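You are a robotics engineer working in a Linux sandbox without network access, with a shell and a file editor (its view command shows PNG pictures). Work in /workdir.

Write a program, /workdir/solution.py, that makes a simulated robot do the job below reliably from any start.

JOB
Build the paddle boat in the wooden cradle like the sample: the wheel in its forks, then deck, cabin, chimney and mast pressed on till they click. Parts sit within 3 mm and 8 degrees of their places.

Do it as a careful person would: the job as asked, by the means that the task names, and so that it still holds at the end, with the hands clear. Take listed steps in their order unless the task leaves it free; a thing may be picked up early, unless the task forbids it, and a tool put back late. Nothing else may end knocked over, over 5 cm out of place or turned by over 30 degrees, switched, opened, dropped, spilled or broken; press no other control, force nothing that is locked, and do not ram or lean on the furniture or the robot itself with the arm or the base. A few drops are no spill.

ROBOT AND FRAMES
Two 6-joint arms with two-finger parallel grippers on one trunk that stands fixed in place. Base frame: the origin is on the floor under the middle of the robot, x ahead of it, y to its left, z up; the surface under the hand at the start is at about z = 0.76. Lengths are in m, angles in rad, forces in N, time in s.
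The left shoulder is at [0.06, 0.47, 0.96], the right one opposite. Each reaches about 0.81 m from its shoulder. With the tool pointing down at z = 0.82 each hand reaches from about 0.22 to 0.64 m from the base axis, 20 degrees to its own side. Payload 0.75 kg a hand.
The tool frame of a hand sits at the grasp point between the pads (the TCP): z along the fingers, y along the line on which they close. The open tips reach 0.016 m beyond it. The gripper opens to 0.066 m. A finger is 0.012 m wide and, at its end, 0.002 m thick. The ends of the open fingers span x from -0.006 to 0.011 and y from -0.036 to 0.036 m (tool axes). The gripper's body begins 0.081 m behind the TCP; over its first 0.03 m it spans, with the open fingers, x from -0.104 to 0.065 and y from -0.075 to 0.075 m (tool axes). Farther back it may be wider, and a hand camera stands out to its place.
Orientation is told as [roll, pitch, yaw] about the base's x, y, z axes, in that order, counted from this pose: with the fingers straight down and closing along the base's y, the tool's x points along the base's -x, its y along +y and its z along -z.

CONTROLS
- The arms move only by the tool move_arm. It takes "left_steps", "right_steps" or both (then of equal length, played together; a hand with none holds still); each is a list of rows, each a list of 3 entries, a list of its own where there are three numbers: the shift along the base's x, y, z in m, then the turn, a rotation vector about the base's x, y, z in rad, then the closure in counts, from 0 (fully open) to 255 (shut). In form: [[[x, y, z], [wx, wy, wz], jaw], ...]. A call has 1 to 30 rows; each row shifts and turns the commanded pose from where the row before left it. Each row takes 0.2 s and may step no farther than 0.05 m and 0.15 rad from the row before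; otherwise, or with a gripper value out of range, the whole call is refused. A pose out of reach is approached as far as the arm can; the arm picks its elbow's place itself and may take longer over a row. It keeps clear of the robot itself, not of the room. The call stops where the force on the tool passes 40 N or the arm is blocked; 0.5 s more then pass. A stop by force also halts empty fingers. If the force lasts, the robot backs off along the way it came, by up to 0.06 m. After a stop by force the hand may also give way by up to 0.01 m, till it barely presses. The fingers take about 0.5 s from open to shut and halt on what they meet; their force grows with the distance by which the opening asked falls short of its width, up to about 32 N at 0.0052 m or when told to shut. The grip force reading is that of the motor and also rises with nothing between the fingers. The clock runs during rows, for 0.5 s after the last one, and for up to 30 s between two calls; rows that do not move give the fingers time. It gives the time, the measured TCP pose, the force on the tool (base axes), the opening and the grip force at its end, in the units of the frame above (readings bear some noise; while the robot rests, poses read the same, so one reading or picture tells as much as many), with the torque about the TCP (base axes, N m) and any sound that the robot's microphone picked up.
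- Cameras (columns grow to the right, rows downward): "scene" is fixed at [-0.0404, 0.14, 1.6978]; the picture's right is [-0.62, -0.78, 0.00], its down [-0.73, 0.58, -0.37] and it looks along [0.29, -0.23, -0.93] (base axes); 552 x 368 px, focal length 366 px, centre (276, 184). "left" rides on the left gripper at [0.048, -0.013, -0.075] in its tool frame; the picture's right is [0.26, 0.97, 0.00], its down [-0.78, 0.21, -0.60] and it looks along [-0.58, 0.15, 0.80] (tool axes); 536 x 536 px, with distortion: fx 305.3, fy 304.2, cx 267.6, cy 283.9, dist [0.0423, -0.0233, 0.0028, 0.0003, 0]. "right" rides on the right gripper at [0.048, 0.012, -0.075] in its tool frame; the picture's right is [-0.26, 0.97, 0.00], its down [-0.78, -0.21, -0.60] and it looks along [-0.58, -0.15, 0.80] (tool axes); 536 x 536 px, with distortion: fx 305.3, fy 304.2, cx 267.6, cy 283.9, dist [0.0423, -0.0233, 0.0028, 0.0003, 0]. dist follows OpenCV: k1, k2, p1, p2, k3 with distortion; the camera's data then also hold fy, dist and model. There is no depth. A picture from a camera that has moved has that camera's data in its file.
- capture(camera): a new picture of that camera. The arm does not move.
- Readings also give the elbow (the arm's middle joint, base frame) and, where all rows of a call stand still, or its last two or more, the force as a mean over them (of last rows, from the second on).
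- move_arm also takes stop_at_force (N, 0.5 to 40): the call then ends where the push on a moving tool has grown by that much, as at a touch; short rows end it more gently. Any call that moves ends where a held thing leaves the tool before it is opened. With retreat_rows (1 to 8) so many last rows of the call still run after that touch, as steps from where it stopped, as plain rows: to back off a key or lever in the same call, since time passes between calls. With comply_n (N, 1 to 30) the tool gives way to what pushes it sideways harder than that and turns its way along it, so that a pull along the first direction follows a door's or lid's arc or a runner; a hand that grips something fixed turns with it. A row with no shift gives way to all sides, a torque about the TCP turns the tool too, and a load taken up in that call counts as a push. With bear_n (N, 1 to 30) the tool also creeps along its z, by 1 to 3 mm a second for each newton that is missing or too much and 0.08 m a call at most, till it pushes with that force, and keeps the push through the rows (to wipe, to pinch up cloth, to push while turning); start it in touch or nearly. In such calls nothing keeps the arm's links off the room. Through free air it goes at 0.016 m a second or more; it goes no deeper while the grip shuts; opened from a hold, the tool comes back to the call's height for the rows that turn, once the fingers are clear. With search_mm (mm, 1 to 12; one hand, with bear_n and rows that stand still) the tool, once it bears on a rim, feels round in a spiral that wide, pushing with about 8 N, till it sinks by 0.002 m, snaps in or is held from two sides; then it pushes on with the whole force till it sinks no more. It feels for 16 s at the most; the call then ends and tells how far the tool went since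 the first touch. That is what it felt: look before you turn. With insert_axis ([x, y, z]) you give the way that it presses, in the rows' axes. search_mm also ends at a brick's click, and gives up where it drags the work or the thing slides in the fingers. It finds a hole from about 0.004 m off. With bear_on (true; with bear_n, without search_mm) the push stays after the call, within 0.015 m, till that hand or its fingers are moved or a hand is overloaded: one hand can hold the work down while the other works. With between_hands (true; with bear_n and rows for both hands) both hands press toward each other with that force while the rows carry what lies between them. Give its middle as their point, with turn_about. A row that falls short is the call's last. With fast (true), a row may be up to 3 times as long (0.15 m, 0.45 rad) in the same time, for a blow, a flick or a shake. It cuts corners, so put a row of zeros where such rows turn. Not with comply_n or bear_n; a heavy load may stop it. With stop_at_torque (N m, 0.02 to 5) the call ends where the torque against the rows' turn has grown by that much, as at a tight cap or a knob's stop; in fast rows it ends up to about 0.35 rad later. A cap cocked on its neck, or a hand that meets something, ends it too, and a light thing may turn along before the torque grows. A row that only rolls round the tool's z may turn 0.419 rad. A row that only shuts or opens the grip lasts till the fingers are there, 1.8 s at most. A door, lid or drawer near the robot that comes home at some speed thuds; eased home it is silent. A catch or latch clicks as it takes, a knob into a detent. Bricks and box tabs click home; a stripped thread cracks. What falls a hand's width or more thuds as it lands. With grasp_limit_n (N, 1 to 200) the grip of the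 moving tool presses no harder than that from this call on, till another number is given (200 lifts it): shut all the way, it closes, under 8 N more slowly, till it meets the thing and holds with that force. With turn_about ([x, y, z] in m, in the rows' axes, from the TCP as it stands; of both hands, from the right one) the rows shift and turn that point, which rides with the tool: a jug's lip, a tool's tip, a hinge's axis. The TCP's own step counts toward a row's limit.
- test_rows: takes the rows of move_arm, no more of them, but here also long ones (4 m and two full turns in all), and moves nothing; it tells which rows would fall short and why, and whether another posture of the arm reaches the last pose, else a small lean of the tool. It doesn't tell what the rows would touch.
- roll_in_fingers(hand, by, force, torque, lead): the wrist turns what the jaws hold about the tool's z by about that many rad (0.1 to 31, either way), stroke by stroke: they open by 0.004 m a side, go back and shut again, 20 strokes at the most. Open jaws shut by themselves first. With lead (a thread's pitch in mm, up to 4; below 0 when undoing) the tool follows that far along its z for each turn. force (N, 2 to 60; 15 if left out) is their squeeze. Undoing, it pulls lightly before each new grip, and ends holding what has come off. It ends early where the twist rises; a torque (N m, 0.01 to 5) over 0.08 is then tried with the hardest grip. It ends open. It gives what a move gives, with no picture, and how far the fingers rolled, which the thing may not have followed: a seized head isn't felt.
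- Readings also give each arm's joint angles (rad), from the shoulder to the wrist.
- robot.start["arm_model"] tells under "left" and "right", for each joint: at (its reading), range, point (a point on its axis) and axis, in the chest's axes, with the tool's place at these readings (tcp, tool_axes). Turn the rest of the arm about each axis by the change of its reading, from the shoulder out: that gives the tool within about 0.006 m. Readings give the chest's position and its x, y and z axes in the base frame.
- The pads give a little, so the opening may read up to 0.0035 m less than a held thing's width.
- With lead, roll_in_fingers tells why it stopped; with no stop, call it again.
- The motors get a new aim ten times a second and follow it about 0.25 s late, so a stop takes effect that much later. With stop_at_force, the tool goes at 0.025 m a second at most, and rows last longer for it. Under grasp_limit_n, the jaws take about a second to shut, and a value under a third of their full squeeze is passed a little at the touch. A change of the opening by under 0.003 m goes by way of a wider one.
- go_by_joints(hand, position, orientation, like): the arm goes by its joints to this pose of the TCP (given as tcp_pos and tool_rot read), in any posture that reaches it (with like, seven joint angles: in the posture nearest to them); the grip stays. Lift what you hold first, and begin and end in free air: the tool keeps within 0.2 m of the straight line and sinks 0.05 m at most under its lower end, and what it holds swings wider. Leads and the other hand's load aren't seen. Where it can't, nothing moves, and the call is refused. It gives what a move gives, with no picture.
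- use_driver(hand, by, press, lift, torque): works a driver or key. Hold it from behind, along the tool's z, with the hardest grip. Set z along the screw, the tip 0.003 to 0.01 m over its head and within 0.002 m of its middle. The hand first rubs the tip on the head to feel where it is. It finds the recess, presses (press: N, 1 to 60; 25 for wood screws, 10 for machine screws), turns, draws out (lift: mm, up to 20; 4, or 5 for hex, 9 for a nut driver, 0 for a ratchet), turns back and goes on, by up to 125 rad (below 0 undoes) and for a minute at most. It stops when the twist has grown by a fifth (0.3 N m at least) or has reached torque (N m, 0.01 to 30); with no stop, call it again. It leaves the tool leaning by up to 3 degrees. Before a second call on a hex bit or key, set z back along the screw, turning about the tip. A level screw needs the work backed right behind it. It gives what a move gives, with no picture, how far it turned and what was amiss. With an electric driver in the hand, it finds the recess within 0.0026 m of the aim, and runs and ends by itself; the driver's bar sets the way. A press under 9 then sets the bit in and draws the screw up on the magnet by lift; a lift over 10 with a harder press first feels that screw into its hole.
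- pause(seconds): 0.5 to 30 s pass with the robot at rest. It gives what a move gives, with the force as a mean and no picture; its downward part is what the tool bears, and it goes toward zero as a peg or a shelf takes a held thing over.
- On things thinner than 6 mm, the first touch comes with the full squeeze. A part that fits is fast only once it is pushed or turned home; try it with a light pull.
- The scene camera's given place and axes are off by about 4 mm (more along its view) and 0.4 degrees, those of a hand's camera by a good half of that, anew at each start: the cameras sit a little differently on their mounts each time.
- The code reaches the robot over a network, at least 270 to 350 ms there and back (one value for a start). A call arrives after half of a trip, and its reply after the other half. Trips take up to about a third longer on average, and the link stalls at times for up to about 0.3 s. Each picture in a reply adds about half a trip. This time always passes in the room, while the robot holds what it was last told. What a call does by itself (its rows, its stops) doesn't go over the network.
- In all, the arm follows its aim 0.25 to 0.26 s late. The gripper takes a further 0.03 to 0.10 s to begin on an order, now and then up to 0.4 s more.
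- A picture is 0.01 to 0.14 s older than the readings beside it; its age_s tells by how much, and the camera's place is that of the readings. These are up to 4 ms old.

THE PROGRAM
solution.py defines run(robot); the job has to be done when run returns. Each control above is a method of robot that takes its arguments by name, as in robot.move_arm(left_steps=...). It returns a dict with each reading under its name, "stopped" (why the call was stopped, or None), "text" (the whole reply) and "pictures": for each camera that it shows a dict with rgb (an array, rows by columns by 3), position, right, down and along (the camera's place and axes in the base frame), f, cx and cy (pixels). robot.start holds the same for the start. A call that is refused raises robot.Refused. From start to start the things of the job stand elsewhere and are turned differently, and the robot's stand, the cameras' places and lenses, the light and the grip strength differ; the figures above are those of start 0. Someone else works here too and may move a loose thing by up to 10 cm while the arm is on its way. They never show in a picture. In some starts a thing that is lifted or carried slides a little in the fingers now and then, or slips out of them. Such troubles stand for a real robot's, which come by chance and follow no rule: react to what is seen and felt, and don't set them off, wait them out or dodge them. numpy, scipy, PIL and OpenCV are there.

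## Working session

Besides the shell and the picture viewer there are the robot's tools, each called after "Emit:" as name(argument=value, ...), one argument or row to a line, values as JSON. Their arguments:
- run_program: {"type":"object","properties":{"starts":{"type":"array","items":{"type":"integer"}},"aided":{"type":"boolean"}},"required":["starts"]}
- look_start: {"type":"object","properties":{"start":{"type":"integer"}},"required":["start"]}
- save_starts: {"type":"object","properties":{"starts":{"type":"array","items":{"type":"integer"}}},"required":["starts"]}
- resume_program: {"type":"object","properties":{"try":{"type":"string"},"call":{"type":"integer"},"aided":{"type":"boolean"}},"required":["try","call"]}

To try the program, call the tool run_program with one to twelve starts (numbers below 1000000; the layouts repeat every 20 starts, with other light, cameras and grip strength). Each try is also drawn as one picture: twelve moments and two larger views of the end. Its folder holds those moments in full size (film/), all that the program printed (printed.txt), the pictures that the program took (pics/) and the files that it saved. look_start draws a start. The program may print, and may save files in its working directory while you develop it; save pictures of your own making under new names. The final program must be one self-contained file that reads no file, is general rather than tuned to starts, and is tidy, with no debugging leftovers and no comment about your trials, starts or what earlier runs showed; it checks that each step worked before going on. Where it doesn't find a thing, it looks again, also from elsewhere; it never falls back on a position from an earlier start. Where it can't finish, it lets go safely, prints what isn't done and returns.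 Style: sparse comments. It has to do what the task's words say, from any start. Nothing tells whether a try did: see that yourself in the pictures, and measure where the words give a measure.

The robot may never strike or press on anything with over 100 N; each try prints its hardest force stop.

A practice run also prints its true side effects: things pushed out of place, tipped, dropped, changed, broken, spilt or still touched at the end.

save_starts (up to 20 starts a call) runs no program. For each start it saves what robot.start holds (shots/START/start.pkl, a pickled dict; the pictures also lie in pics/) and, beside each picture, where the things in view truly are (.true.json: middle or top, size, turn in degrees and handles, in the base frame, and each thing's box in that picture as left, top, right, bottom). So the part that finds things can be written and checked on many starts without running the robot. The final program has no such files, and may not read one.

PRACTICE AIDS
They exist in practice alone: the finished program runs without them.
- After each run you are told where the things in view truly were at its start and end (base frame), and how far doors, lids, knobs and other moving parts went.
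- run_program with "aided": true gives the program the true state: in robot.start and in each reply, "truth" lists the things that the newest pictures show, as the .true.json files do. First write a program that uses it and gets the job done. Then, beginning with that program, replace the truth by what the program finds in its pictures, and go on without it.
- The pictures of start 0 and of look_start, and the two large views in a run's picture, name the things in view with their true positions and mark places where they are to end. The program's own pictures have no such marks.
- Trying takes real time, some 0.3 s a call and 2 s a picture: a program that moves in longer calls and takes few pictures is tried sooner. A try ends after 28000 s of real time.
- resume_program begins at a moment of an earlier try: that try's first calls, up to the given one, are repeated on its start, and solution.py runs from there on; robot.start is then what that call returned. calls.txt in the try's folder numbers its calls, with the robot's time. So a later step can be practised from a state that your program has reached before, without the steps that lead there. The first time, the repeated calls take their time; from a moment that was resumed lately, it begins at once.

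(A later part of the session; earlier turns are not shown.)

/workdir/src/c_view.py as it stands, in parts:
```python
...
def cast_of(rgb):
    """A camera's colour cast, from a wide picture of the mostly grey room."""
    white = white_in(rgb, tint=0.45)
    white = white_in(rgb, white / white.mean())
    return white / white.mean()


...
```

```bash
cd /workdir; cat src/g_job.py
```

```text
# ---------------------------------------------------------------- the job

# How far above its place a part begins to go in and is safely in, and how finely it is aimed (mm, tilt and turn).
ENTRY = {"hull": 8.0, "wheel": 22.0, "deck": 6.0, "cabin": 4.6, "chimney": 5.5, "mast": 5.5}
INSIDE = {"hull": 4.0, "wheel": 4.0, "deck": 5.6, "cabin": 3.1, "chimney": 4.0, "mast": 4.0}
FINENESS = {"hull": (1.0, 1.5, 0.8), "wheel": (0.6, 2.0, 1.5), "deck": (0.6, 1.2, 0.6), "cabin": (0.5, 1.8, 1.5),
            "chimney": (0.4, 2.0, 6.0), "mast": (0.35, 1.8, 2.5)}
# Where shut fingertips press a part home, in its own frame.
TOPS = {"deck": [(x, 0, 0) for x in (-10, 33, 38, 64)] + [(42, 16, 0), (42, -16, 0), (-24, 19, 0), (-24, -19, 0)],
        "cabin": [(0, 0, 29.5)], "chimney": [(0, 0, 38.3)], "mast": [(0, 0, 60.4)]}
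FORCES = (4, 8, 12, 17, 23)
MOST_FORCE = {"deck": 23, "cabin": 23, "chimney": 17, "mast": 12}
MOST_SKEW = 6 * DEG
OVERVIEW = [(350, 300), (350, 80), (350, -280), (350, -80)]
MOST_STEPS, MOST_TROUBLES = 80, 20


def fineness(mm, tilt, turn):
    return firmness((mm, mm, 0.1), (tilt, tilt, turn))


class Job:
    def __init__(self, robot):
        self.link = Link(robot)
        self.arms = [Arm(self.link, side) for side in ("left", "right")]
        self.world = World(self.link, self.arms)
        self.surveyed, self.pressed, self.skew = False, None, 0.0

    # -------- finding things

    def sweep(self, points):
        """Pictures from above these points of the table."""
        world, views = self.world, []
        for arm in self.arms:
            for point in points:
                if world.nearest_arm(np.r_[point, TABLE]) is arm:
                    views += world.views_of(arm, np.r_[point, TABLE], 310, 1)
        return views

    def survey(self):
        world, cradle = self.world, self.world.cradle
        world.stays.clear()
        first = [arm.view(self.link.first[arm.side]) for arm in self.arms]
        for arm, view in zip(self.arms, first):
            arm.fit_mount([view])
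        scene = world.scene()
        for thing in world.things[:3]:
            world.locate_fixture(thing, [scene])
        views = self.sweep(OVERVIEW)
        for arm, view in zip(self.arms, first):
            arm.fit_mount([view] + [v for v in views if v.arm is arm])
        for thing in (world.sample, cradle):
            world.locate_fixture(thing, [scene] + [v.arm.place_view(v) for v in views])
        if cradle.pose is None:
            raise Trouble("the cradle is nowhere to be seen")
        for arm in self.arms[::-1]:
            close = world.views_of(arm, cradle.middle(), 200, 5, spread=True)
            if not world.calibrate(arm, close):
                cradle.dead_ends.append(cradle.pose)
                raise Trouble("the cradle cannot be measured")
            views += close[:2]
        views = [world.place_scene(scene)] + [v.arm.place_view(v) for v in views]
        for thing in (world.sample, world.rack):
            world.locate_fixture(thing, views[:5])
        for thing in world.parts:
            world.locate_roughly(thing, views)
        world.note_table(views[:5])
        self.surveyed = True

    def take_stock(self):
        """Looks for all the loose parts again, since they may have been moved."""
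        world = self.world
        views = self.sweep(OVERVIEW) + [world.scene()]
        for part in world.parts:
            if not part.in_place:
                world.locate_roughly(part, views)

    def inspect(self, part):
        """Looks closely at where the part is thought to be. Tells whether it is there."""
        world, middle = self.world, part.middle()
        views = world.views_of(world.nearest_arm(middle), middle, 135 + 0.8 * part.shape.radius, 2, [part])
        if not views or not world.identify(part, views):
            return False
        for other in world.placed([part]):
            if other.stay is None and not other.in_place and other is not world.sample:
                if distance(other.shape, other.pose, part.shape, part.pose) < 30:
                    world.identify(other, [v.arm.place_view(v) for v in views], 30)
        return True

    def find(self, part):
        world = self.world
        if part.pose is not None and self.inspect(part):
            return
        grid = list(itertools.product((280, 480), range(-330, 450, 150)))
        for look in (lambda: [world.scene()], lambda: self.sweep(grid)):
            dbg("  seeking", part.name)
            part.pose, part.stay = None, None
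            for T in world.likely_poses(part, look())[:3] + [world.home(part)]:
                part.pose = T
                if self.inspect(part):
                    return
        part.pose = None
        raise Trouble(f"the {part.name} is nowhere to be seen")

    def confirm(self, arm, part):
        """The pose of a part that the hand is coming to."""
        before = part.pose
        T = self.world.refit(part, arm.view())
        if T is None or not self.world.alike(part, T, before, 5, 10):
            part.stay = None
            raise Trouble(f"the {part.name} is not where it was")
        return T

    def check_grip(self, arm, views=None):
        views = views or [arm.view()]
        if not self.world.measure_grip(arm, views):
            raise Trouble(f"the {arm.held.name} is not in the fingers as it was")
        return views[0]

    # -------- taking and leaving

    @staticmethod
    def missed(part, way, why):
        part.note_try(way.grip.pose, way.pose)
        part.misses += 1
        return Trouble(why)

    def close_on(self, way, part, T, held, pressing=False):
        """Grips a part that is at T; held is the hand's planned pose in the part's frame."""
        arm = way.arm
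        arm.set_jaw(0, relax=pressing)
        if abs(arm.width - way.grip.width) > way.grip.leeway:
            raise self.missed(part, way, f"the fingers missed the {part.name}")
        grip = inv(arm.hand()) @ T
        arm.held = part
        arm.grip = arm.taken = shift(y=-(grip @ held)[1, 3]) @ grip

    def grasp(self, part, way):
        world, arm, firm = self.world, way.arm, fineness(0.9, 2.0, 2.0)
        world.park(world.other(arm))
        world.travel(arm, way.hand @ shift(z=-BACK), way.opening)
        held = inv(part.pose) @ way.hand
        H = self.confirm(arm, part) @ held
        arm.line(H @ shift(z=-28))
        T = self.confirm(arm, part)
        H = T @ held
        arm.line(shift(z=9) @ H)
        arm.poise(H, ORIGIN, firm, 9)
        poised, slack = arm.q, 0.9 if part in (world.deck, world.mast) else 1.6
        for attempt in range(6):
            arm.creep(arm.trim(H, ORIGIN, firm, [1])[0], [1], poised)
            if abs(gap(arm.hand(), H)[2]) < slack + 0.15 * attempt or arm.borne > 8:
                break
        dbg("  at grip", attempt, mmdeg(gap(arm.hand(), H)))
        if gap(arm.hand(), H)[2] > 6:
            raise self.missed(part, way, f"something keeps the fingers from the {part.name}")
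        self.close_on(way, part, T, held, attempt > 1 or arm.borne > 8)
        part.pose, part.stay = None, None

    def pick(self, part, way):
        self.grasp(part, way)
        part.note_pick()
        way.arm.line(shift(z=35) @ way.arm.hand())
        self.check_grip(way.arm)

    def let_go(self, arm, opening):
        part, T = arm.held, arm.hand() @ arm.grip
        part.pose, arm.held = T, None
        width = arm.width
        arm.set_jaw(opening, relax=True)
        if arm.width < opening - 2.5:
            dbg("  fingers blocked at", arm.width)
            arm.set_jaw((arm.width + width) / 2 + 0.3)
        arm.back_off(BACK)

    def goal(self, arm, T, way):
        """The hand's pose that puts the part at T as it now sits in the fingers."""
        H = T @ way.twin @ inv(arm.grip)
        if arm.held.round or (arm.held is self.world.mast and not way.final):
            axis = T[:3, 2]
            spin = rot(axis * (rotvec(way.hand[:3, :3] @ H[:3, :3].T) @ axis))
            H = pose(spin, T[:3, 3] - spin @ T[:3, 3]) @ H
        return H

    def lay_down(self, arm, way, measure=True):
        firm = fineness(3, 1.0, 4)
        self.world.travel(arm, shift(z=25) @ self.goal(arm, way.pose, way))
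        if measure:
            self.check_grip(arm)
        H = self.goal(arm, way.pose, way)
        arm.line(shift(z=9) @ H)
        arm.poise(H, ORIGIN, firm, 9)
        arm.lower([arm.trim(shift(z=z) @ H, ORIGIN, firm, [1])[0] for z in (5, 2, 0, -1.5)])
        self.let_go(arm, way.opening)

    def hand_over(self, giver, way, planned):
        world, part, taker = self.world, giver.held, way.arm
        planner = Planner(world, part)
        meeting = planner.meeting(Way(giver, planner.grip_as_held(giver), np.eye(4), np.eye(4), 0), way)
        due, twin = meeting[1:] if meeting else planned
        held = twin @ way.grip.pose
        world.travel(giver, due @ inv(giver.grip))
        own_view = self.check_grip(giver)
        T = giver.hand() @ giver.grip
        world.travel(taker, T @ held @ shift(z=-BACK), way.grip.opening)
        for back in (24, 0):
            others = [(hand_shape(round(giver.width)), giver.hand())]
            view = taker.view()
            firm = firmness(2.5, (1.5, 4, 1.5)) + depth_kept(view, giver.hand())
            fit = world.seek_held([view], part, giver.hand(), T, firm, others)
            dbg("  other hand sees", mmdeg(gap(fit.pose, T)), fit.share, fit.count)
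            if fit.share < 0.5 or fit.count < 14:
                raise Trouble(f"the {part.name} is not seen in the other hand")
            T = fit.pose
            hand = giver.hand(own_view.q)
            depth = world.fit_held([own_view], part, hand, T, firmness(2.5, 1) + depth_kept(own_view, hand), ())
            if depth.share > 0.6:
                ray = unit(part.middle(T) - view.pose[:3, 3])
                T = shift(*(ray * (ray @ (part.middle(depth.pose) - part.middle(T))))) @ T
            dbg("  depth", depth.share, np.round((T - fit.pose)[:3, 3], 1))
            if not world.alike(part, T, due, 25, 30):
                giver.grip = giver.taken = inv(giver.hand()) @ T
                raise Trouble(f"the {part.name} has shifted in the fingers")
            taker.line(T @ held @ shift(z=-back), 8)
        dbg("  taker at", mmdeg(gap(taker.hand(), T @ held)))
        self.close_on(way, part, T, held)
        giver.held = None
        giver.set_jaw(giver.width + 14)
        giver.back_off(BACK)
        world.park(giver)
        self.check_grip(taker)

    def come_down(self, arm, part, H, firm):
        """Sets shut fingertips on a part, at H."""
        self.world.park(self.world.other(arm))
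        self.world.travel(arm, shift(z=30) @ H, 0)
        if part.in_place:
            before = part.pose
            self.world.base(arm.view())
            H = part.pose @ inv(before) @ H
        arm.poise(H, ORIGIN, firm, 10)
        arm.lower([arm.trim(shift(z=z) @ H, ORIGIN, firm, [1])[0] for z in (6, 3, 1, -1)])
        dbg("  fingertips on", part.name, np.round(gap(arm.hand(), H)[:3], 1), arm.borne)

    def drag(self, part, arm, H, step):
        """Draws a part that cannot be gripped where it lies a little way into the open."""
        part.misses = 0
        self.come_down(arm, part, H, fineness(0.8, 3, 6))
        part.note_try(inv(part.pose) @ H, part.pose)
        part.pose, part.stay = shift(*step / 2) @ part.pose, None
        arm.wipe(step, 3)
        arm.line(shift(z=35) @ arm.hand(), 8)
        self.find(part)

    # -------- fitting

    def look_past(self, arm, H):
        """Measures the boat from beside the place, where a long part in the hand does not hide it."""
        world, sides = self.world, []
        for side in (62, -62):
            poses = (shift(*(z * UP + side * world.cradle.pose[:3, 1])) @ H for z in (40, 55, 70, 90))
            sides += itertools.islice((B for B in poses if arm.solve(B) is not None
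                                       and world.gaps(arm, B, arm.width)[0] > 13), 1)
        for B in sorted(sides, key=lambda B: arm.strain(arm.solve(B)) + B[2, 3] / 30):
            world.travel(arm, B)
            if world.base(self.check_grip(arm)) is not None:
                return
        if sides:
            raise Trouble("the place for the part is not as it was")

    def post_watcher(self, arm):
        """Brings the other hand to where it sees the held part's place from the side, if it can get there."""
        world, other = self.world, self.world.other(arm)
        for height, leans in ((12, (-60, -45, 45, 60)), (32, (-60, -45, -30, 30, 45, 60))):
            H = world.viewpoint(other, apply(world.home(arm.held), height * UP), 205, [arm.hand()], leans=leans)
            if H is not None:
                world.travel(other, H, 66)
                return other
            dbg("  no watcher")
        return None

    def sight(self, arm, watcher, must_see=False):
        """Measures the held part in the fingers, and gives its place as the hand finds it."""
        world, part = self.world, arm.held
        side = watcher and watcher.view()
        seen = side and world.base(side)
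        views = [arm.view()]
        base = world.base(views[0])
        if must_see and base is None and seen is None:
            raise Trouble("the boat is not where it was")
        home = world.home(part) if base is None else base @ part.home
        if seen is not None:
            side.pose = home @ inv(seen @ part.home) @ side.pose
            side.blind |= grown(side.paint(hand_shape(round(arm.width)).solids, arm.hand()), 2)
            views.append(side)
        self.check_grip(arm, views)
        return home

    def line_up(self, arm, way, lead, watched):
        """Brings the held part to rest over its place, off by the lead. Gives the hand's pose at home,
        the point that goes in and the hand that looks on."""
        world, part = self.world, arm.held
        entry, firm, long = ENTRY[part.name], fineness(*FINENESS[part.name]), part.name in ("hull", "deck")
        if long:
            self.look_past(arm, self.goal(arm, world.home(part), way))
        world.travel(arm, shift(z=entry + 16) @ self.goal(arm, world.home(part), way))
        watcher = self.post_watcher(arm) if watched else None
        for look in range(5):
            H = self.goal(arm, self.sight(arm, watcher, not (look or long)), way)
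            point = apply(arm.grip, (0, 0, -entry * (part in (world.chimney, world.mast))))
            over = shift(*(lead + entry * UP)) @ H
            miss = arm.trim(over, point, firm, [1])[1]
            dbg("  look", miss)
            if look and miss < 1.3 + 0.1 * look:
                break
            arm.poise(over, point, firm, 8)
        return H, point, watcher

    def insert(self, arm, H, point, lead):
        """Lowers the held part into its place and presses it till it clicks.
        Tells whether it is home, and how far aside it came down."""
        world, part, link = self.world, arm.held, self.link
        entry, firm = ENTRY[part.name], fineness(*FINENESS[part.name])
< truncated lines 326-337 >
...   if force > 17 or high > 12 or (force > 8 and (high > INSIDE[part.name] or not pegged)):
                break
            if high > INSIDE[part.name]:
                touch = arm.steered(shift(z=high) @ H, point)
            arm.push(touch, point, force)
        return False, aside

    def is_in(self, arm, watcher):
        """Looks whether the held part is so far in its place that it can be let go."""
        world, part = self.world, arm.held
        if part.name != "hull":
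            world.settle_boat()
        home = self.sight(arm, watcher)
        T = arm.hand() @ arm.grip
        dbg("  seen", mmdeg(gap(T, home)))
        high = (T - home)[2, 3]
        return high < INSIDE[part.name] and world.alike(part, shift(z=-high) @ T, home, 3, 8)

    def withdraw(self, arm):
        """Lifts the held part off its place. If it clicks at the last moment, it is set down again."""
        H, snaps = arm.hand(), self.link.snaps
        arm.line(shift(z=20) @ H, 6)
        if self.link.snaps > snaps:
            arm.line(shift(z=-4) @ H, 4)
        return self.link.snaps == snaps

    def fit_on(self, arm):
        world, part, lead = self.world, arm.held, ORIGIN
        for attempt in range(7 if part is world.mast else 4):
            way = Planner(world, part).way_as_held(arm, [world.home(part)], True)
            if way is None:
                raise Trouble(f"the {part.name} cannot be fitted as it sits in the fingers")
            H, point, watcher = self.line_up(arm, way, lead, attempt > 0 or part in (world.chimney, world.mast))
            snaps = self.link.snaps
            try:
                home, aside = self.insert(arm, H, point, lead)
                home = home or self.is_in(arm, watcher)
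                world.park(world.other(arm))
                # While the hand bears on it, a part may still find its way and click.
                home = home or self.link.snaps > snaps or not self.withdraw(arm)
            finally:
                part.clicked = part.name in TOPS and self.link.snaps > snaps
            if home:
                self.let_go(arm, way.opening)
                return self.check_fit(arm, part)
            lead = np.clip(lead - 0.5 * aside, -2, 2)
        raise Trouble(f"the {part.name} does not go in")

    def look_over(self, count):
        """Trued views of the boat."""
        world, middle = self.world, self.world.boat.middle()
        return [world.trued(v) for v in world.views_of(world.nearest_arm(middle), middle, 190, count, world.parts)]

    def check_seat(self, views):
        """Makes sure that the boat sits in the cradle, with more views if it seems not to."""
        world = self.world
        if not (world.seated(views) or world.seated(self.look_over(3))):
            world.boat.in_place, world.boat.stay = False, None
            raise Trouble("the boat does not sit in the cradle")

    def check_fit(self, arm, part):
        """Looks whether the part that was just let go sits in its place."""
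        world, left_at = self.world, part.pose
        views = [arm.view()] + world.views_of(arm, part.middle(), 150 + part.shape.radius / 2, 1, world.parts,
                                              before=[arm.hand()])
        views = [world.trued(view) for view in views]
        if part.clicked:
            part.in_place = True
            world.grow_boat(world.boat.pose)
            self.check_seat(views)
        fit = world.fit_fitted(views, part, [(world.home(part), FITTED), (left_at, firmness(2, 4))])
        dbg(" ", part.name, "sits", mmdeg(gap(inv(world.home(part)) @ fit.pose, np.eye(4))), fit.share, "snaps", self.link.snaps, "pops", self.link.pops)
        part.pose, part.stay = fit.pose, None
        if not self.take_as_fitted(part, fit.share > 0.5):
            raise Trouble(f"the {part.name} does not sit in its place")

    def take_as_fitted(self, part, seen=True):
        """Makes a part one with the boat if it is seen in its place; it may still want a press."""
        world, home = self.world, self.world.home(part)
        lowered = shift(z=-np.clip((part.pose - home)[2, 3], 0, 2.5 * (part.name in TOPS))) @ part.pose
        if part is world.mast:
            self.skew = heading(inv(home) @ part.pose)
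            lowered = lowered @ pose(rot_z(-self.skew))
        fitted = part.in_place = seen and world.alike(part, lowered, home, *((5, 12) if part.clicked else (2.8, 6)))
        if fitted or part.name != "hull":
            world.grow_boat(part.pose if part.name == "hull" else world.boat.pose)
        return fitted

    def turn_mast(self):
        """Turns the mast in its hole towards aft. The pole slips in the fingers, so the hand goes by the flag."""
        world, mast, before = self.world, self.world.mast, self.skew
        T = mast.pose @ pose(rot_z(before))
        way = Planner(world, mast).way_to_turn(T, -np.clip(before, -1, 1) - np.sign(before) * 20 * DEG)
        if way is None:
            raise Trouble("neither hand can turn the mast")
        arm, skew, mast.in_place = way.arm, before, False
        world.grow_boat(world.boat.pose)
        world.begin_stay(mast, T, firmness(0.5, (0.5, 0.5, 5)))
        self.grasp(mast, way)
        for _ in range(10):
            view = arm.view()
            base = world.base(view)
            home = world.home(mast) if base is None else base @ mast.home
            fit = world.fit_fitted([view], mast, [(home, FITTED)])
            last, skew = skew, heading(inv(home) @ fit.pose)
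            H = home @ pose(rot_z(-np.clip(skew, -0.5, 0.5))) @ inv(home) @ arm.hand()
            dbg("  turn", skew / DEG, fit.share, fit.count, mmdeg(gap(fit.pose, home)), self.link.reading[arm.side + "_force"])
            unsure = fit.share < 0.5 or abs(skew - last) > 55 * DEG
            if unsure or abs(skew) < 2.5 * DEG or Planner.effort(arm, H, 0.03) is None:
                break
            arm.line(H)
        self.let_go(arm, way.opening)
        self.check_fit(arm, mast)
        if abs(self.skew) > max(MOST_SKEW, abs(before) - 3 * DEG):
            raise Trouble("the mast's flag does not point aft")

    def thumb(self, part):
        """Presses on a part that is in its place with shut fingertips, till it clicks."""
        world, ways = self.world, []
        for top, turn, lean in itertools.product(TOPS[part.name], range(0, 360, 30), (0, 12, -12, 25, -25)):
            H = part.pose @ pose(attitude(turn * DEG, lean * DEG), top)
            room = min(world.room(hand_shape(0), shift(z=z) @ H, [part, world.hull]) for z in (0, 20))
            for arm in self.arms if room > 3 else ():
                effort = Planner.effort(arm, H)
                if effort is not None:
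                    swung = [arm.hand(arm.solve(H) - (0, a, 0, 0, 0, 0)) for a in (0.03, 0.06)]
                    least = min([room] + [world.room(hand_shape(0), T, [part, world.hull]) for T in swung])
                    ways.append((effort + (lean / 15) ** 2 + 9 * max(0, 1 - least / 8) + abs(top[0] - 8) / 20, arm, H))
        if not ways:
            return print(f"neither hand can press on the {part.name}")
        _, arm, H = min(ways, key=lambda way: way[0])
        snaps = self.link.snaps
        self.come_down(arm, part, H, fineness(0.6 if part is world.mast else 1.2, 2.5, 5))
        touch, most = arm.q, max(MOST_FORCE[part.name], 0 if part.clicked else 17)
        for force in FORCES:
            if self.link.snaps == snaps and force <= most:
                arm.push(touch, ORIGIN, force)
                dbg("  thumb", force, np.round(gap(arm.hand(), H)[:3], 1), arm.borne)
        part.clicked |= self.link.snaps > snaps
        arm.line(shift(z=35) @ arm.hand(), 8)
        world.settle_boat()

    def latch(self, thoroughly=False):
        """Presses on the fitted parts till as many clicks hold as there are parts that click."""
        link, parts = self.link, [p for p in self.world.parts[::-1] if p.in_place and p.name in TOPS]
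        for _ in range(3):
            if not thoroughly and self.pressed == (len(parts), link.pops):
                return
            pops = link.pops
            for part in sorted(parts, key=lambda p: p.clicked):
                if thoroughly or link.snaps - link.pops < len(parts):
                    self.thumb(part)
            self.pressed, thoroughly = (len(parts), pops), False

    def review(self):
        """Looks the boat over; a part that is gone from it is loose again."""
        world, views = self.world, self.look_over(2)
        if not views:
            return
        self.check_seat(views)
        covered = world.deck.in_place or world.on_cradle(world.deck)
        for part in [p for p in world.parts[1 + covered:] if p.in_place]:
            fit = Fit(views, part.shape, part.pose, firmness(1, 1.5), (4, 3, 2), world.in_front(part))
            if part is world.mast:
                turned = world.fit_fitted(views, part, [(part.pose, FITTED)])
                if turned.share > max(fit.share + 0.08, 0.6):
                    self.skew = heading(inv(part.pose) @ turned.pose)
                dbg("  flag", heading(inv(part.pose) @ turned.pose) / DEG, turned.share)
            dbg("  review", part.name, fit.share, fit.expected)
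            if fit.expected > 30 and fit.share < 0.35:
                part.in_place = part.clicked = False
                world.grow_boat(world.boat.pose)
                raise Trouble(f"the {part.name} has left its place")

    # -------- the whole

    def carry_out(self, part, aside=False):
        planner = Planner(self.world, part)
        plan = planner.plan(aside)
        if plan is None or part.misses >= 3 or (plan.end is None and trunk_gap(part.shape, part.pose) < 40):
            stroke = planner.drag()
            if stroke:
                return self.drag(part, *stroke)
        if plan is None:
            raise Trouble(f"neither hand can get at the {part.name}")
        dbg(part.name, plan.pick.arm.side, plan.end and plan.end.arm.side, plan.end and plan.end.final, round(plan.cost, 1))
        if plan.end is None and not part.misses:
            part.dead_ends.append(part.pose)
        self.pick(part, plan.pick)
        if plan.meeting:
            self.hand_over(plan.pick.arm, plan.end, plan.meeting)
        end = plan.end or Planner(self.world, part).way_down(plan.pick.arm)
        if end.final:
            self.fit_on(end.arm)
        else:
            self.lay_down(end.arm, end)

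    def reseat(self):
        """Puts the boat, which is out of its place, back into the cradle."""
        world = self.world
        try:
            self.find(world.boat)
        except Trouble:
            if world.boat.pose is None:
                world.shed()
            raise
        if not self.take_as_fitted(world.boat):
            self.carry_out(world.boat)
        if not world.adrift:
            self.review()

    def step(self):
        """Does the next thing that is to be done. Tells whether there was one."""
        world = self.world
        if not self.surveyed:
            self.survey()
        if not world.adrift:
            self.latch()
        loose = [world.boat] * world.adrift + [part for part in world.parts if not part.in_place]
        for part in loose[1:]:
            if part.pose is not None and distance(part.shape, part.pose, BERTH, world.cradle.pose) < 22:
                if part.stay is None:
                    self.find(part)
                if world.on_cradle(part) or Planner(world, part).boxed_in():
                    if world.adrift or not world.deck.in_place or not self.take_as_fitted(part):
                        self.carry_out(part, aside=True)
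                    return True
        if world.adrift:
            self.reseat()
        elif loose:
            self.find(loose[0])
            if not self.take_as_fitted(loose[0]):
                self.carry_out(loose[0])
        elif abs(self.skew) > MOST_SKEW:
            self.turn_mast()
        else:
            # Sounds that come together are heard as one, so after a pop the count of clicks is not sure.
            self.latch(thoroughly=self.link.pops > 0)
            self.review()
            return abs(self.skew) > MOST_SKEW
        return True

    def put_away(self, arm):
        """Lays the held part on the table, or failing that on whatever is below it."""
        world = self.world
        try:
            world.park(world.other(arm))
            self.lay_down(arm, Planner(world, arm.held).way_down(arm), measure=False)
        except Trouble as why:
            print(why)
            if arm.held:
                H = arm.hand()
                while min(world.gaps(arm, H, arm.width)) > 3 and arm.solve(shift(z=-2) @ H) is not None:
                    H = shift(z=-2) @ H
                arm.line(H)
                self.let_go(arm, min(arm.width + 12, 66))

    def free_hands(self):
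        """Puts down what is still held, and lifts the hands clear."""
        for arm in self.arms:
            part = arm.held
            if part and arm.width < 2:
                T = arm.hand() @ arm.grip
                part.pose, arm.held = shift(z=TABLE + 15 - part.middle(T)[2]) @ T, None
            elif part and part.clicked:
                self.let_go(arm, min(arm.width + 18, 66))
            if not arm.held and arm.jaw == 255:
                arm.set_jaw(min(arm.width + 14, 66))
            if min(self.world.gaps(arm, arm.hand(), arm.width)) < 22:
                arm.back_off(40)
        for arm in self.arms:
            if arm.held:
                self.put_away(arm)

    def recover(self, troubles):
        self.free_hands()
        if self.world.boat and not self.world.adrift:
            self.review()
        if self.surveyed and troubles % 3 == 0:
            self.take_stock()

    def build(self):
        world, troubles, tidy, done = self.world, 0, True, False
        for _ in range(MOST_STEPS):
            try:
                if not tidy:
                    self.recover(troubles)
                tidy = True
                done = not self.step()
            except (Trouble, np.linalg.LinAlgError, cv2.error) as why:
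                print(why)
                troubles, tidy = troubles + 1, False
            if done or troubles > MOST_TROUBLES:
                break
        try:
            self.free_hands()
            for arm in self.arms:
                world.park(arm)
        except Trouble as why:
            print(why)
        missing = [part.name for part in world.parts if not part.in_place]
        if missing:
            print("Not fitted: " + ", ".join(missing))
        elif not done:
            print("All parts are on, but the boat does not sit in the cradle as the sample shows.")
        elif self.link.snaps - self.link.pops < len(TOPS):
            print("All parts sit in their places, but not all of them were heard to click.")
        else:
            print("The boat is built.")


def run(robot):
    Job(robot).build()
```

```bash
cd /workdir; cat dev/st.py; cat dev/k.py | head -40; sed -n 295,332p runs/072_start8210/calls.txt | cut -c1-220; grep -n "chimney" runs/072_start8210/dbg.txt | head -30
```

```text
"""python st.py RUN "range(a,b)" size cols [full]: draws the fits that the run itself made"""
from k import *
def restore(L,n=None,state=None):
    s=state or next(x for x in L['notes'] if x['kind']=='state' and x['n']==n)
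    job=Job(Still(L)); W=job.world; W.table=s['table']; W.uncluttered=s.get('uncluttered',None if W.table is None else np.full(W.table.shape,30.))
    job.link.reading=next((r for name,_,r in L['log'][:s['at']][::-1] if name!='capture' and not isinstance(r,str)),L['start'])
    for t in W.things:
        t.pose,stay,t.in_place=s['things'][t.name]
        if stay: t.stay=Stay(t.pose,firmness(.5,.3)); W.stays.append(t.stay)
    if s['boat'] is not None: W.grow_boat(s['boat']); W.boat.in_place=not s.get('adrift')
    for a in W.arms:
        for k_,v in s['arms'][a.side].items(): setattr(a,k_,v)
        a.held=next((p for p in W.parts if p.name==a.held),None)
    return job
def view_of(L,n,job=None):
    job=job or restore(L,n); i,c,p,r=shots(L)[n]
    if c=='scene': v=View(p)
    else:
        old=job.link.reading; job.link.reading=r; v=job.arms[c=='right'].view(p); job.link.reading=old
    v.n=n; return v
PARTS=make_parts(); _B={}
SH={p.name:p.shape for p in PARTS}; SH.update(cradle=cradle_shape(),rack=rack_shape(),sample=sample_shape(PARTS))
def shape_of(name,f):
    if name!='boat': return SH.get(name)
    key=tuple(f['boat_parts'])
    if key not in _B: _B[key]=joined([(p.shape,p.home) for p in PARTS if p.colours[0] in key])
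    return _B[key]
def others_of(f): return [(shape_of(n,f),S) for n,S in f['others'] if n]
def fits(L,**k): return [f for f in L['notes'] if f['kind']=='fit' and f['name'] and all(f[a]==b for a,b in k.items())]
def show(L,pics,size=300,cols=5,full=False,only=None):
    ims=[]
    for n in pics:
        if n>=len(shots(L)): break
        last={}; v=view_of(L,n)
        for f in fits(L):
            for m,P in f['views']:
                if m==n and (only is None or f['name'] in only):
                    o=last.get(f['name'])
                    if not o or f['caller']!=o[0]['caller'] or f['share']>=o[0]['share']: last[f['name']]=(f,P)
        lines=[]
        for f,P in last.values():
            v.pose=P; lines.append(Fit.outline(v,shape_of(f['name'],f),f['pose'],others_of(f)).match(2.5))
        ims.append(draw_lines(v,lines,size,text=f'{n} '+' '.join(f"{k_[:3]} {f['share']:.2f}/{f['count']}" for k_,(f,_) in last.items()),box=(0,0,v.width,v.height) if full or not last else None))
    save(ims,cols)
if __name__=='__main__':
    a=sys.argv; show(load(a[1]),eval('list('+a[2]+')'),int(a[3]),int(a[4]),'full' in a,[x for x in a[5:] if x!='full'] or None)
import glob,os,pickle,json,sys,time
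for _f in sorted(glob.glob(os.environ.get('SRC','/workdir/src')+'/*.py')):
    exec(compile(open(_f).read(),_f,'exec'))
sys.path.insert(0,'/workdir/dev')
from zoom import tile
np.set_printoptions(precision=1,suppress=True,linewidth=200)
def draw(view,items,size=None,s=3,pad=15,box=None,others=(),text=None):
    lines=[Fit.outline(view,shape,T,list(others)+[o for o in items if o[0] is not shape]).match(2.5) for shape,T in items]
    return draw_lines(view,lines,size,s,pad,box,text)
def draw_lines(view,lines,size=None,s=3,pad=15,box=None,text=None):
    uv=np.concatenate([l.uv for l in lines]+[np.zeros((0,2))])
    if not len(uv): uv=np.array([[100.,100],[400,300]])
    lo=np.maximum(uv.min(0)-pad,0).astype(int); hi=np.minimum(uv.max(0)+pad,[view.width,view.height]).astype(int)
    if box is not None: lo,hi=np.array(box[:2]),np.array(box[2:])
    if size: s=size/max(hi-lo)
    im=cv2.resize(np.ascontiguousarray(view.raw[lo[1]:hi[1],lo[0]:hi[0]]),None,fx=s,fy=s,interpolation=cv2.INTER_CUBIC)
    for line in lines:
      for u,r,w,o in zip(line.uv,line.rim,line.weight,line.offset):
        q=(u-lo+.5)*s-.5; good=w>0.1 and abs(o)<1.2
        col=((0,255,255) if r else (255,255,255)) if good else ((255,0,255) if r else (0,0,0))
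        cv2.circle(im,(int(q[0]*4),int(q[1]*4)),4 if s>1.5 else 2,col,-1,cv2.LINE_AA,2)
    if text: cv2.putText(im,text,(3,12),0,0.42,(0,0,0),3); cv2.putText(im,text,(3,12),0,0.42,(255,255,0),1)
    return im
def save(ims,cols,name='/workdir/pics/z.png'): cv2.imwrite(name,tile(ims,cols)[...,::-1])
def start(n): return pickle.load(open(f'/workdir/shots/{n}/start.pkl','rb'))
def truth(n):
    T={}
    for c in('scene','left','right'):
        for t in json.load(open(f'/workdir/shots/{n}/pics/000_{c}.true.json'))['things']: T[t['name'].split()[-1]]=t
    return T
def load(run):
    d=(glob.glob(f'/workdir/runs/{run}')+glob.glob(f'/workdir/runs/{run}*'))[0]; L=pickle.load(open(d+'/log.pkl','rb')); L['dir']=d
    files=[f for f in sorted(glob.glob(d+'/pics/*.png'),key=lambda f:int(os.path.basename(f).split('_')[0])) if not os.path.basename(f).startswith('000')]
    caps=[(k['camera'],r) for n,k,r in L['log'] if n=='capture']
    if len(files)>len(caps): files=[f for f in files if True][len(files)-len(caps):] if all(c in f for f,(c,_) in zip(files[len(files)-len(caps):],caps)) else files[:len(caps)]
    for f,(c,r) in zip(files,caps):
        assert c in f
        r['pictures'][c]['rgb']=np.ascontiguousarray(cv2.imread(f)[...,::-1])
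    return L
def shots(L):
295 723.0 s move_arm
296 733.8 s move_arm
297 735.3 s move_arm
298 735.6 s capture
299 736.5 s capture
300 740.1 s move_arm
301 742.1 s move_arm
302 744.1 s move_arm
303 746.1 s move_arm
304 748.1 s move_arm
305 748.4 s capture
306 749.2 s capture
307 751.7 s move_arm
308 753.7 s move_arm
309 755.7 s move_arm
310 757.7 s move_arm
311 759.7 s move_arm
312 761.7 s move_arm
313 763.7 s move_arm
314 765.7 s move_arm
315 767.7 s move_arm
316 769.7 s move_arm
317 770.0 s capture
318 770.8 s capture
319 773.6 s move_arm
320 775.2 s move_arm
321 777.2 s move_arm
322 779.2 s move_arm
323 781.2 s move_arm
324 783.2 s move_arm
325 785.2 s move_arm
326 787.2 s move_arm
327 789.2 s move_arm
328 789.5 s capture
329 790.4 s capture
330 794.1 s move_arm
331 795.9 s move_arm
332 803.5 s move_arm
70:[284/89] chimney left left True 0.0
84:[329/100] !! the chimney is not in the fingers as it was
116:[425/126] chimney left right True 10.7
130:[465/139]   chimney sits [ 0.1 -0.2  0.4  0.1  0.2 89.3] 0.84 snaps 8 pops 5
154:[552/160]   fingertips on chimney [-0.   0.1  0.3] 1.1
174:[584/164]   review chimney 0.95 202
```

```bash
cd /workdir; cat src/d_arm.py
```

```text
# ---------------------------------------------------------------- the arms

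JOINTS = [0, 1, 3, 4, 5, 6]
DOWNWARD = np.diag([-1.0, 1.0, -1.0])
TIPS = shift(3.2, 0, 16.3)
# A joint comes to rest short of its command by its play, and gives way to the arm's weight.
PLAY = np.array([0.0027, 0.0185, 0.0075, 0.0023, 0.0032, 0.003])
SAG = np.array([0.0, 0.0225, 0.009, 0.14, 0.035, 0.0])
STIFFNESS = np.array([500.0, 500, 500, 100, 100, 100])
RUN_UP = np.array([0.008, 0.025, 0.015, 0.01, 0.01, 0.012])
DRIFT = np.array([0.0, 0.0, 0.0, 0.0, -0.0027, 0.0])
LIFT = np.array([0.0, -1.0, 0.0, 0.0, 1.0, 0.0])
# The robot's own trunk: the slab that the arms stand on, and their feet.
TRUNK = Shape([box(-200, 184, -650, 650, 700, 837, BLACK)]
              + [cylinder(90, 837, 1000, BLACK).moved(shift(60, y)) for y in (470, -470)], step=50)


class Trouble(Exception):
    """A step did not work; the job goes on from what is then seen."""


class Link:
    """The robot, with its latest readings."""

    def __init__(self, robot):
        self.robot, self.reading = robot, robot.start
        self.snaps = self.pops = 0
        self.first = {camera: dict(p, cast=cast_of(p["rgb"])) for camera, p in robot.start["pictures"].items()}

    def call(self, control, **arguments):
        try:
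            self.reading = getattr(self.robot, control)(**arguments)
        except self.robot.Refused as why:
            raise Trouble(f"the robot refused a move: {why}")
        heard = str(self.reading.get("heard"))
        self.snaps += heard.count("snap") + heard.count("click")
        self.pops += heard.count("pop")
        dbg(self.reading.get("heard") and "  heard " + heard, self.reading["stopped"])
        return self.reading

    def picture(self, camera):
        return dict(self.robot.capture(camera=camera)["pictures"][camera], cast=self.first[camera]["cast"])


def jaw_counts(width):
    return int(np.clip(round(255 * (1 - width / 66)), 0, 255))


def trunk_gap(shape, T):
    return float(TRUNK.depth(apply(T, shape.spots)).min())


def attitude(yaw, lean=0.0):
    """The hand's turn: pointing down, leant away from its camera, then turned about the vertical."""
    return rot_z(yaw) @ rot_y(-lean) @ DOWNWARD


class Arm:
    def __init__(self, link, side):
        self.link, self.side = link, side
        start = link.robot.start
        model = start["arm_model"][side]
        chest = pose(np.array(start["chest axes"]).T, 1000 * np.array(start["chest position"]))
        self.at = np.array(model["at"])[JOINTS]
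        self.limits = np.array(model["range"])[JOINTS] + [0.12, -0.12]
        self.limits[2, 0], self.limits[4, 0] = 0.3, 0.3
        self.points = apply(chest, 1000 * np.array(model["point"])[JOINTS])
        self.axes = unit(np.array(model["axis"])[JOINTS] @ chest[:3, :3].T)
        u, _, vt = np.linalg.svd(np.array(model["tool_axes"]).T)
        self.tcp = chest @ pose(u @ vt, 1000 * np.array(model["tcp"]))
        self.shoulder = self.points[1]
        self.wrist = apply(inv(self.tcp), self.points[4])
        self.offsets, self.tool = np.zeros(6), TIPS
        self.sign = np.sign(self.shoulder[1])
        self.camera = inv(self.tcp_read()) @ View(link.first[side]).pose
        self.mount, self.known = inv(TIPS) @ self.camera, None
        self.aim, self.jaw = self.q, 0
        self.held = self.grip = self.taken = None

    def tcp_read(self):
        turn, place = (self.link.reading[self.side + key] for key in ("_tool_rot", "_tcp_pos"))
        return pose(Rotation.from_euler("xyz", turn).as_matrix() @ DOWNWARD, 1000 * np.array(place))

    def angles_at(self, T):
        """The joint angles as a reading of the TCP tells them, which is finer than their own reading."""
        q = np.array(self.link.reading[self.side + "_joint angles"])[JOINTS]
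        for _ in range(2):
            here, axes, points = self.chain(q)
            q = q + np.linalg.solve(np.c_[np.cross(axes, here[:3, 3] - points), axes].T, gap(T, here))
        return q

    @property
    def q(self):
        if self.known is None or self.known[0] is not self.link.reading:
            self.known = self.link.reading, self.angles_at(self.tcp_read())
        return self.known[1].copy()

    @property
    def width(self):
        return 1000 * self.link.reading[self.side + "_gripper_width"]

    @property
    def borne(self):
        """The upward push on the hand."""
        return self.link.reading[self.side + "_force"][2]

    def chain(self, q):
        """The TCP's pose and the joints' axes and places at these angles."""
        R, p = np.eye(3), np.zeros(3)
        axes, points = np.zeros((6, 3)), np.zeros((6, 3))
        for k in range(6):
            axes[k], points[k] = R @ self.axes[k], R @ self.points[k] + p
            R = R @ rot(self.axes[k] * (q[k] - self.at[k]))
            p = points[k] - R @ self.points[k]
        return pose(R, p) @ self.tcp, axes, points

    def hand(self, q=None):
        """Where the fingertips truly are at these readings."""
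        return self.chain((self.q if q is None else q) + self.offsets)[0] @ self.tool

    def jacobian(self, q, point):
        _, axes, points = self.chain(q + self.offsets)
        return np.c_[np.cross(axes, point - points), axes].T

    def solve(self, H):
        """The readings at which the hand is at H, with the elbow up, or None."""
        T = H @ inv(self.tool)
        a, d = self.axes, np.zeros(6)
        upper, fore = self.points[2] - self.shoulder, self.points[4] - self.points[2]
        goal = apply(T, self.wrist) - self.shoulder
        bend = (goal @ goal - upper @ upper - fore @ fore) / (2 * norm(upper) * norm(fore))
        if abs(bend) > 1:
            return None
        d[0] = turn_about(a[0], upper + fore, goal)
        d[2] = np.arccos(bend) - turn_about(a[2], upper, fore)
        R1, R3 = rot(a[0] * d[0]), rot(a[2] * d[2])
        d[1] = turn_about(a[1], upper + R3 @ fore, R1.T @ goal)
        M = (R1 @ rot(a[1] * d[1]) @ R3).T @ T[:3, :3] @ self.tcp[:3, :3].T
        d[4] = np.arccos(np.clip(a[3] @ M @ a[5], -1, 1)) - turn_about(a[4], a[3], a[5])
        R5 = rot(a[4] * d[4])
        d[3] = turn_about(a[3], R5 @ a[5], M @ a[5])
        d[5] = turn_about(a[5], a[4], (rot(a[3] * d[3]) @ R5).T @ M @ a[4])
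        q = wrap(self.at + d - self.offsets)
        return q if self.allows(q) else None

    def allows(self, q, margin=0.0):
        return bool(((q > self.limits[:, 0] + margin) & (q < self.limits[:, 1] - margin)).all())

    def is_held_back(self, shape, H):
        """Whether the robot, which goes by its readings, would keep the hand from H to clear its trunk."""
        return trunk_gap(shape, self.chain(self.reach(H))[0] @ TIPS) < -2

    def strain(self, q):
        """How awkward a posture is."""
        return float((max(0, 1.35 - q[2]) / 0.35) ** 2 + (max(0, 0.7 - q[4]) / 0.35) ** 2
                     + (max(0, q[4] - 1.9) / 0.2) ** 2 + (q[3] / 2.2) ** 2 + (q[5] / 2.7) ** 6)

    def sag(self, q):
        T, axes, points = self.chain(q)
        masses = ((points[2], 2, 0.9), (points[4], 4, 0.9), (apply(T, (0, 0, -110)), 6, 1.0))
        return SAG * [sum(m * cross(p - points[k], UP) @ axes[k] for p, last, m in masses if k < last) / 1000
                      for k in range(6)]

    def send(self, aims, **options):
        """Plays commanded joint angles, a row or more for each."""
        rows, last = [], self.chain(self.aim)[0]
        for a, b in zip([self.aim] + aims, aims):
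            step = gap(self.chain(b)[0], last)
            n = int(max(norm(step[:3]) / 46, norm(step[3:]) / 0.138)) + 1
            for k in range(1, n + 1):
                T = self.chain(a + (b - a) * k / n)[0]
                step, last = gap(T, last), T
                rows.append([(step[:3] / 1000).tolist(), step[3:].tolist(), self.jaw])
        for k in range(0, len(rows), 30):
            reply = self.link.call("move_arm", **{self.side + "_steps": rows[k:k + 30]}, **options)
            if reply["stopped"]:
                self.aim = self.q
                raise Trouble("the arm was stopped: " + reply["stopped"])
        self.aim = aims[-1]

    def follow(self, path, trust=1.0, drift=0.0):
        """Moves through these readings, leading each joint by its play. Learns from where the joints end."""
        last, aims, way = self.q, [], np.zeros(6)
        for q in path:
            way = np.clip(way + (q - last) / 0.0006, -1, 1)
            aims.append(q + self.sag(q) + PLAY * way - drift)
            last = q
        self.send(aims + aims[-1:])
        lead = self.aim - self.q - self.sag(self.q)
        likely = np.where(np.abs(way) == 1, PLAY * way, np.clip(lead, -PLAY, PLAY))
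        self.aim = self.aim + trust * (likely - lead)

    def lower(self, path):
        """Goes down through these readings, to end in touch."""
        self.follow(path, 0, DRIFT)

    def eased(self, a, b, speed):
        """Readings from a to b along which the hand starts and ends gently; speed in mm a row."""
        steps = [gap(self.hand(a + (b - a) * (k + 1) / 4), self.hand(a + (b - a) * k / 4)) for k in range(4)]
        n = int(1.25 * 4 * max(max(norm(s[:3]) / speed, norm(s[3:]) / 0.135) for s in steps)) + 1
        t = np.arange(1, n + 1) / n
        return [a + (b - a) * s for s in 0.5 * t + 0.5 * (3 * t * t - 2 * t ** 3)]

    def line(self, H, speed=12.0, trust=1.0):
        """Moves the hand straight to H."""
        here = self.hand()
        step = gap(H, here)
        n = int(max(norm(step[:3]) / speed, norm(step[3:]) / 0.1)) + 1
        self.follow([self.reach(nudged(here, step * k / n)) for k in range(1, n + 1)], trust)

    def back_off(self, by, speed=10.0):
        """Draws the hand back along its fingers, or as nearly so as the arm can."""
        here = self.hand()
        inward = unit(self.shoulder - here[:3, 3]) * (1, 1, 0)
        ways = [unit(way + k * inward) for k in (0, 0.3, 1) for way in (-here[:3, 2], UP)]
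        ends = [shift(*(by * way)) @ here for way in ways]
        self.line(next((H for H in ends if self.solve(H) is not None), ends[0]), speed)

    def creep(self, goal, joints, rest=None):
        """Brings some joints to the goal with a run-up, since they stick over short steps; the others keep to rest."""
        q = self.q
        moving = np.isin(np.arange(6), joints)
        goal = np.where(moving, goal, q)
        way = np.where((goal >= q) | np.isin(np.arange(6), (1, 2)), 1, -1)
        start = goal - way * np.maximum(RUN_UP, way * (goal - q)) * moving
        path = [start] * 2 * bool(norm(start - q) > 1e-9) + [start + (goal - start) * s for s in (0.4, 0.75, 1)]
        self.follow(path, 0.6, 0.0 if rest is None else (q - rest) * ~moving)

    def trim(self, H, point, firm, joints):
        """The readings that bring the hand nearest to H by these joints alone, and the miss that is left."""
        q, P = self.q, shift(*point)
        for _ in range(2):
            here = self.hand(q) @ P
            J, r = self.jacobian(q, here[:3, 3])[:, joints], gap(H @ P, here)
            d = np.linalg.solve(J.T @ firm @ J, J.T @ firm @ r)
            q[joints] += d
        r = r - J @ d
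        return q, float(np.sqrt(r @ firm @ r))

    def poise(self, H, point, firm, above):
        """Brings the hand to rest above H, so that the shoulder alone lowers it to there, as finely as firm says."""
        P = shift(*point)
        off = gap(H @ P, self.hand() @ P)
        if norm(off[:2]) > 7 or norm(off[3:]) > 4 * DEG:
            self.line(shift(z=max(-off[2], above + 5)) @ H, 6)
        for attempt in range(9):
            if self.trim(H, point, firm, [1])[1] < 1 + 0.1 * attempt:
                return
            q, left = self.trim(H, point, firm, [1, 3, 4, 5])
            high = gap(self.hand(np.where(np.arange(6) == 1, self.q, q)) @ P, H @ P)[2]
            if left < 0.75 + 0.05 * attempt and high > 0.6 * above:
                self.creep(q, [k for k in (3, 4, 5) if abs(q[k] - self.q[k]) > 0.0008])
            else:
                q = self.reach(H)
                q[1] += above / self.jacobian(q, H[:3, 3])[2, 1]
                self.creep(q, range(6))

    def reach(self, H):
        q = self.solve(H)
        if q is None:
            raise Trouble("the place is out of reach")
        return q

    def push(self, q, point, force):
        """Makes a point of the hand, which was in touch at the readings q, bear down with about this force."""
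        torque = -force * self.jacobian(q, apply(self.hand(q), point))[2] / 1000
        self.send([q + self.sag(q) + torque / STIFFNESS + PLAY * np.clip(torque / STIFFNESS / PLAY, -1, 1)] * 3)

    def steered(self, H, point):
        """The readings to aim at so that the wrist slides a point, which is in touch, to its place at H."""
        q = self.trim(H, point, firmness((0.3, 0.3, 2), 2), [3, 4, 5])[0]
        return q + PLAY * np.clip((q - self.q) / 0.002, -1, 1)

    def wipe(self, step, force):
        """Moves by the step while bearing down."""
        rows = [[(s * step / 1000).tolist(), [0, 0, 0], self.jaw] for s in [0] * 3 + [1 / 8] * 8]
        self.link.call("move_arm", **{self.side + "_steps": rows}, bear_n=force)
        self.aim = self.q + self.sag(self.q)

    def set_jaw(self, width, relax=False):
        self.jaw, q = jaw_counts(width), self.q
        self.send([q + self.sag(q) if relax else self.aim] * 5)

    def view(self, picture=None):
        view = View(picture or self.link.picture(self.side))
        view.arm, view.q, view.opening = self, self.angles_at(view.pose @ inv(self.camera)), self.width
        return self.place_view(view)

    def place_view(self, view):
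        view.pose = self.hand(view.q) @ self.mount
        view.blind = grown(view.paint(finger_solids(view.opening), self.hand(view.q)), 2)
        return view

    def fit_mount(self, views):
        """Finds the camera's place on the hand from the outline of the fingers."""
        mount, firm = self.mount, firmness(2.5, 0.15)
        for reaches in ((25, 18, 12), (8, 5, 3, 2)):
            info, pull = np.zeros((6, 6)), np.zeros(6)
            for view in views:
                bare = copy.copy(view)
                bare.pose, bare.blind = mount, np.zeros_like(view.blind)
                camera = pose(None, mount[:3, 3])
                fingers = joined([(Shape(finger_solids(view.opening)), inv(camera))], 1.5)
                fit = Fit([bare], fingers, camera, firm, reaches)
                if fit.share > 0.4:
                    info += fit.info
                    pull += fit.info @ gap(fit.pose, camera)
            d = np.linalg.solve(info + firm, pull)
            mount = nudged(mount, -d)
        self.mount = mount
```

```bash
cd /workdir; sed -n 55,100p runs/072_start8210/dbg.txt | cut -c1-220; cd dev; python - <<'E'
import re
s=open('k.py').read()
if 'cast' not in s:
    s=s.replace("""        r['pictures'][c]['rgb']=np.ascontiguousarray(cv2.imread(f)[...,::-1])
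""","""        r['pictures'][c]['rgb']=np.ascontiguousarray(cv2.imread(f)[...,::-1])
        r['pictures'][c]['cast']=casts[c]
""").replace("""    for f,(c,r) in zip(files,caps):""","""    casts={c:cast_of(p['rgb']) for c,p in L['start']['pictures'].items()}
    for f,(c,r) in zip(files,caps):""")
    open('k.py','w').write(s)
E
python st.py 072_start8210 "[92,93,94,95,96,97,98,99]" 380 4
```

```text
[248/77]   down [0.3 0.9 4.5] [7.7, -9.3, 1.5] 8
[249/77]   down [0.4 0.8 4. ] [5.5, -6.0, 5.3] 12
[250/78]   seen [  0.3   1.1   3.9   0.7  -0.6 179.6]
[255/80]   watched [ 0.  -0.2 -1.3 -0.2  0.  -1.1] 0.84
[255/80]   look 11.01
[264/82]   watched [ 0.1  0.  -0.1 -0.1  0.   0.1] 0.78
[264/82]   look 1.25
[265/82]   down [ 1.1 -0.   3.8] [-2.2, 2.0, 4.7] 4
[266/82]   down [0.3 0.4 3.9] [-0.8, 0.1, -1.6] 8
[267/82]   down [0.1 0.6 4. ] [-2.5, -0.7, 0.1] 12
[269/84]   watched [-0.1 -0.1  0.1  0.5 -0.   0.2] 0.81
[269/84]   seen [  1.1   0.5   2.5  -0.1  -0.8 179.9]
[275/86]   cabin sits [ 0.4  1.6  1.1 -0.3  0.4 -0.6] 0.89 snaps 1 pops 0
[279/87]   heard snap
[279/87]   fingertips on cabin [0.2 0.1 0.2] 4.6
[284/89] chimney left left True 0.0
[291/91]   at grip 0 [ 0.5 -0.5  0.2  0.1 -0.  -0.2]
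[299/94]   watched [ -1.6   0.4   0.2  -0.8  -2.8 -12.1] 0.69
[299/94]   look 5.98
[301/94]   heard pop
[304/94]   heard pop
[306/96]   slid [ -2.4  -0.2   0.3  -0.3 -11.   -0. ] 0.6
[306/96]   look 12.16
[307/96]   heard snap
[308/96]   heard pop
[310/96]   heard snap
[312/96]   heard pop
[318/98]   slid [-1.7  0.7  4.4  0.4 -0.4  0.4] 0.63
[318/98]   look 12.24
[329/100] !! the chimney is not in the fingers as it was
[343/102]   seat [-0.6  1.2  0.4 -0.2 -0.2 -0.8] 0.62 643
[343/102]   review deck 0.69 343
[343/102]   review cabin 0.09 286
[343/102] !! the cabin has left its place
[347/104]   seat [-0.8 -0.1  1.2 -1.9 -0.2 -0.8] 0.69 536
[347/104]   review deck 0.83 347
[362/110]   fingertips on deck [-0.4  0.4 -0.1] 3.3
[363/110]   thumb 4 [-0.4  0.5 -0. ] 2.8
[364/110]   heard snap
[364/110]   thumb 8 [-0.3  0.5 -0.8] 3.2
[373/114] cabin left left True 2.7
[380/116]   at grip 0 [ 0.1 -0.7  0.5  0.3  0.1 -0.2]
[385/118]   look 8.28
[389/119]   look 1.76
[395/120]   look 1.02
[396/120]   down [ 0.3 -0.7  2.1] [-2.2, 3.1, 4.9] 4
```

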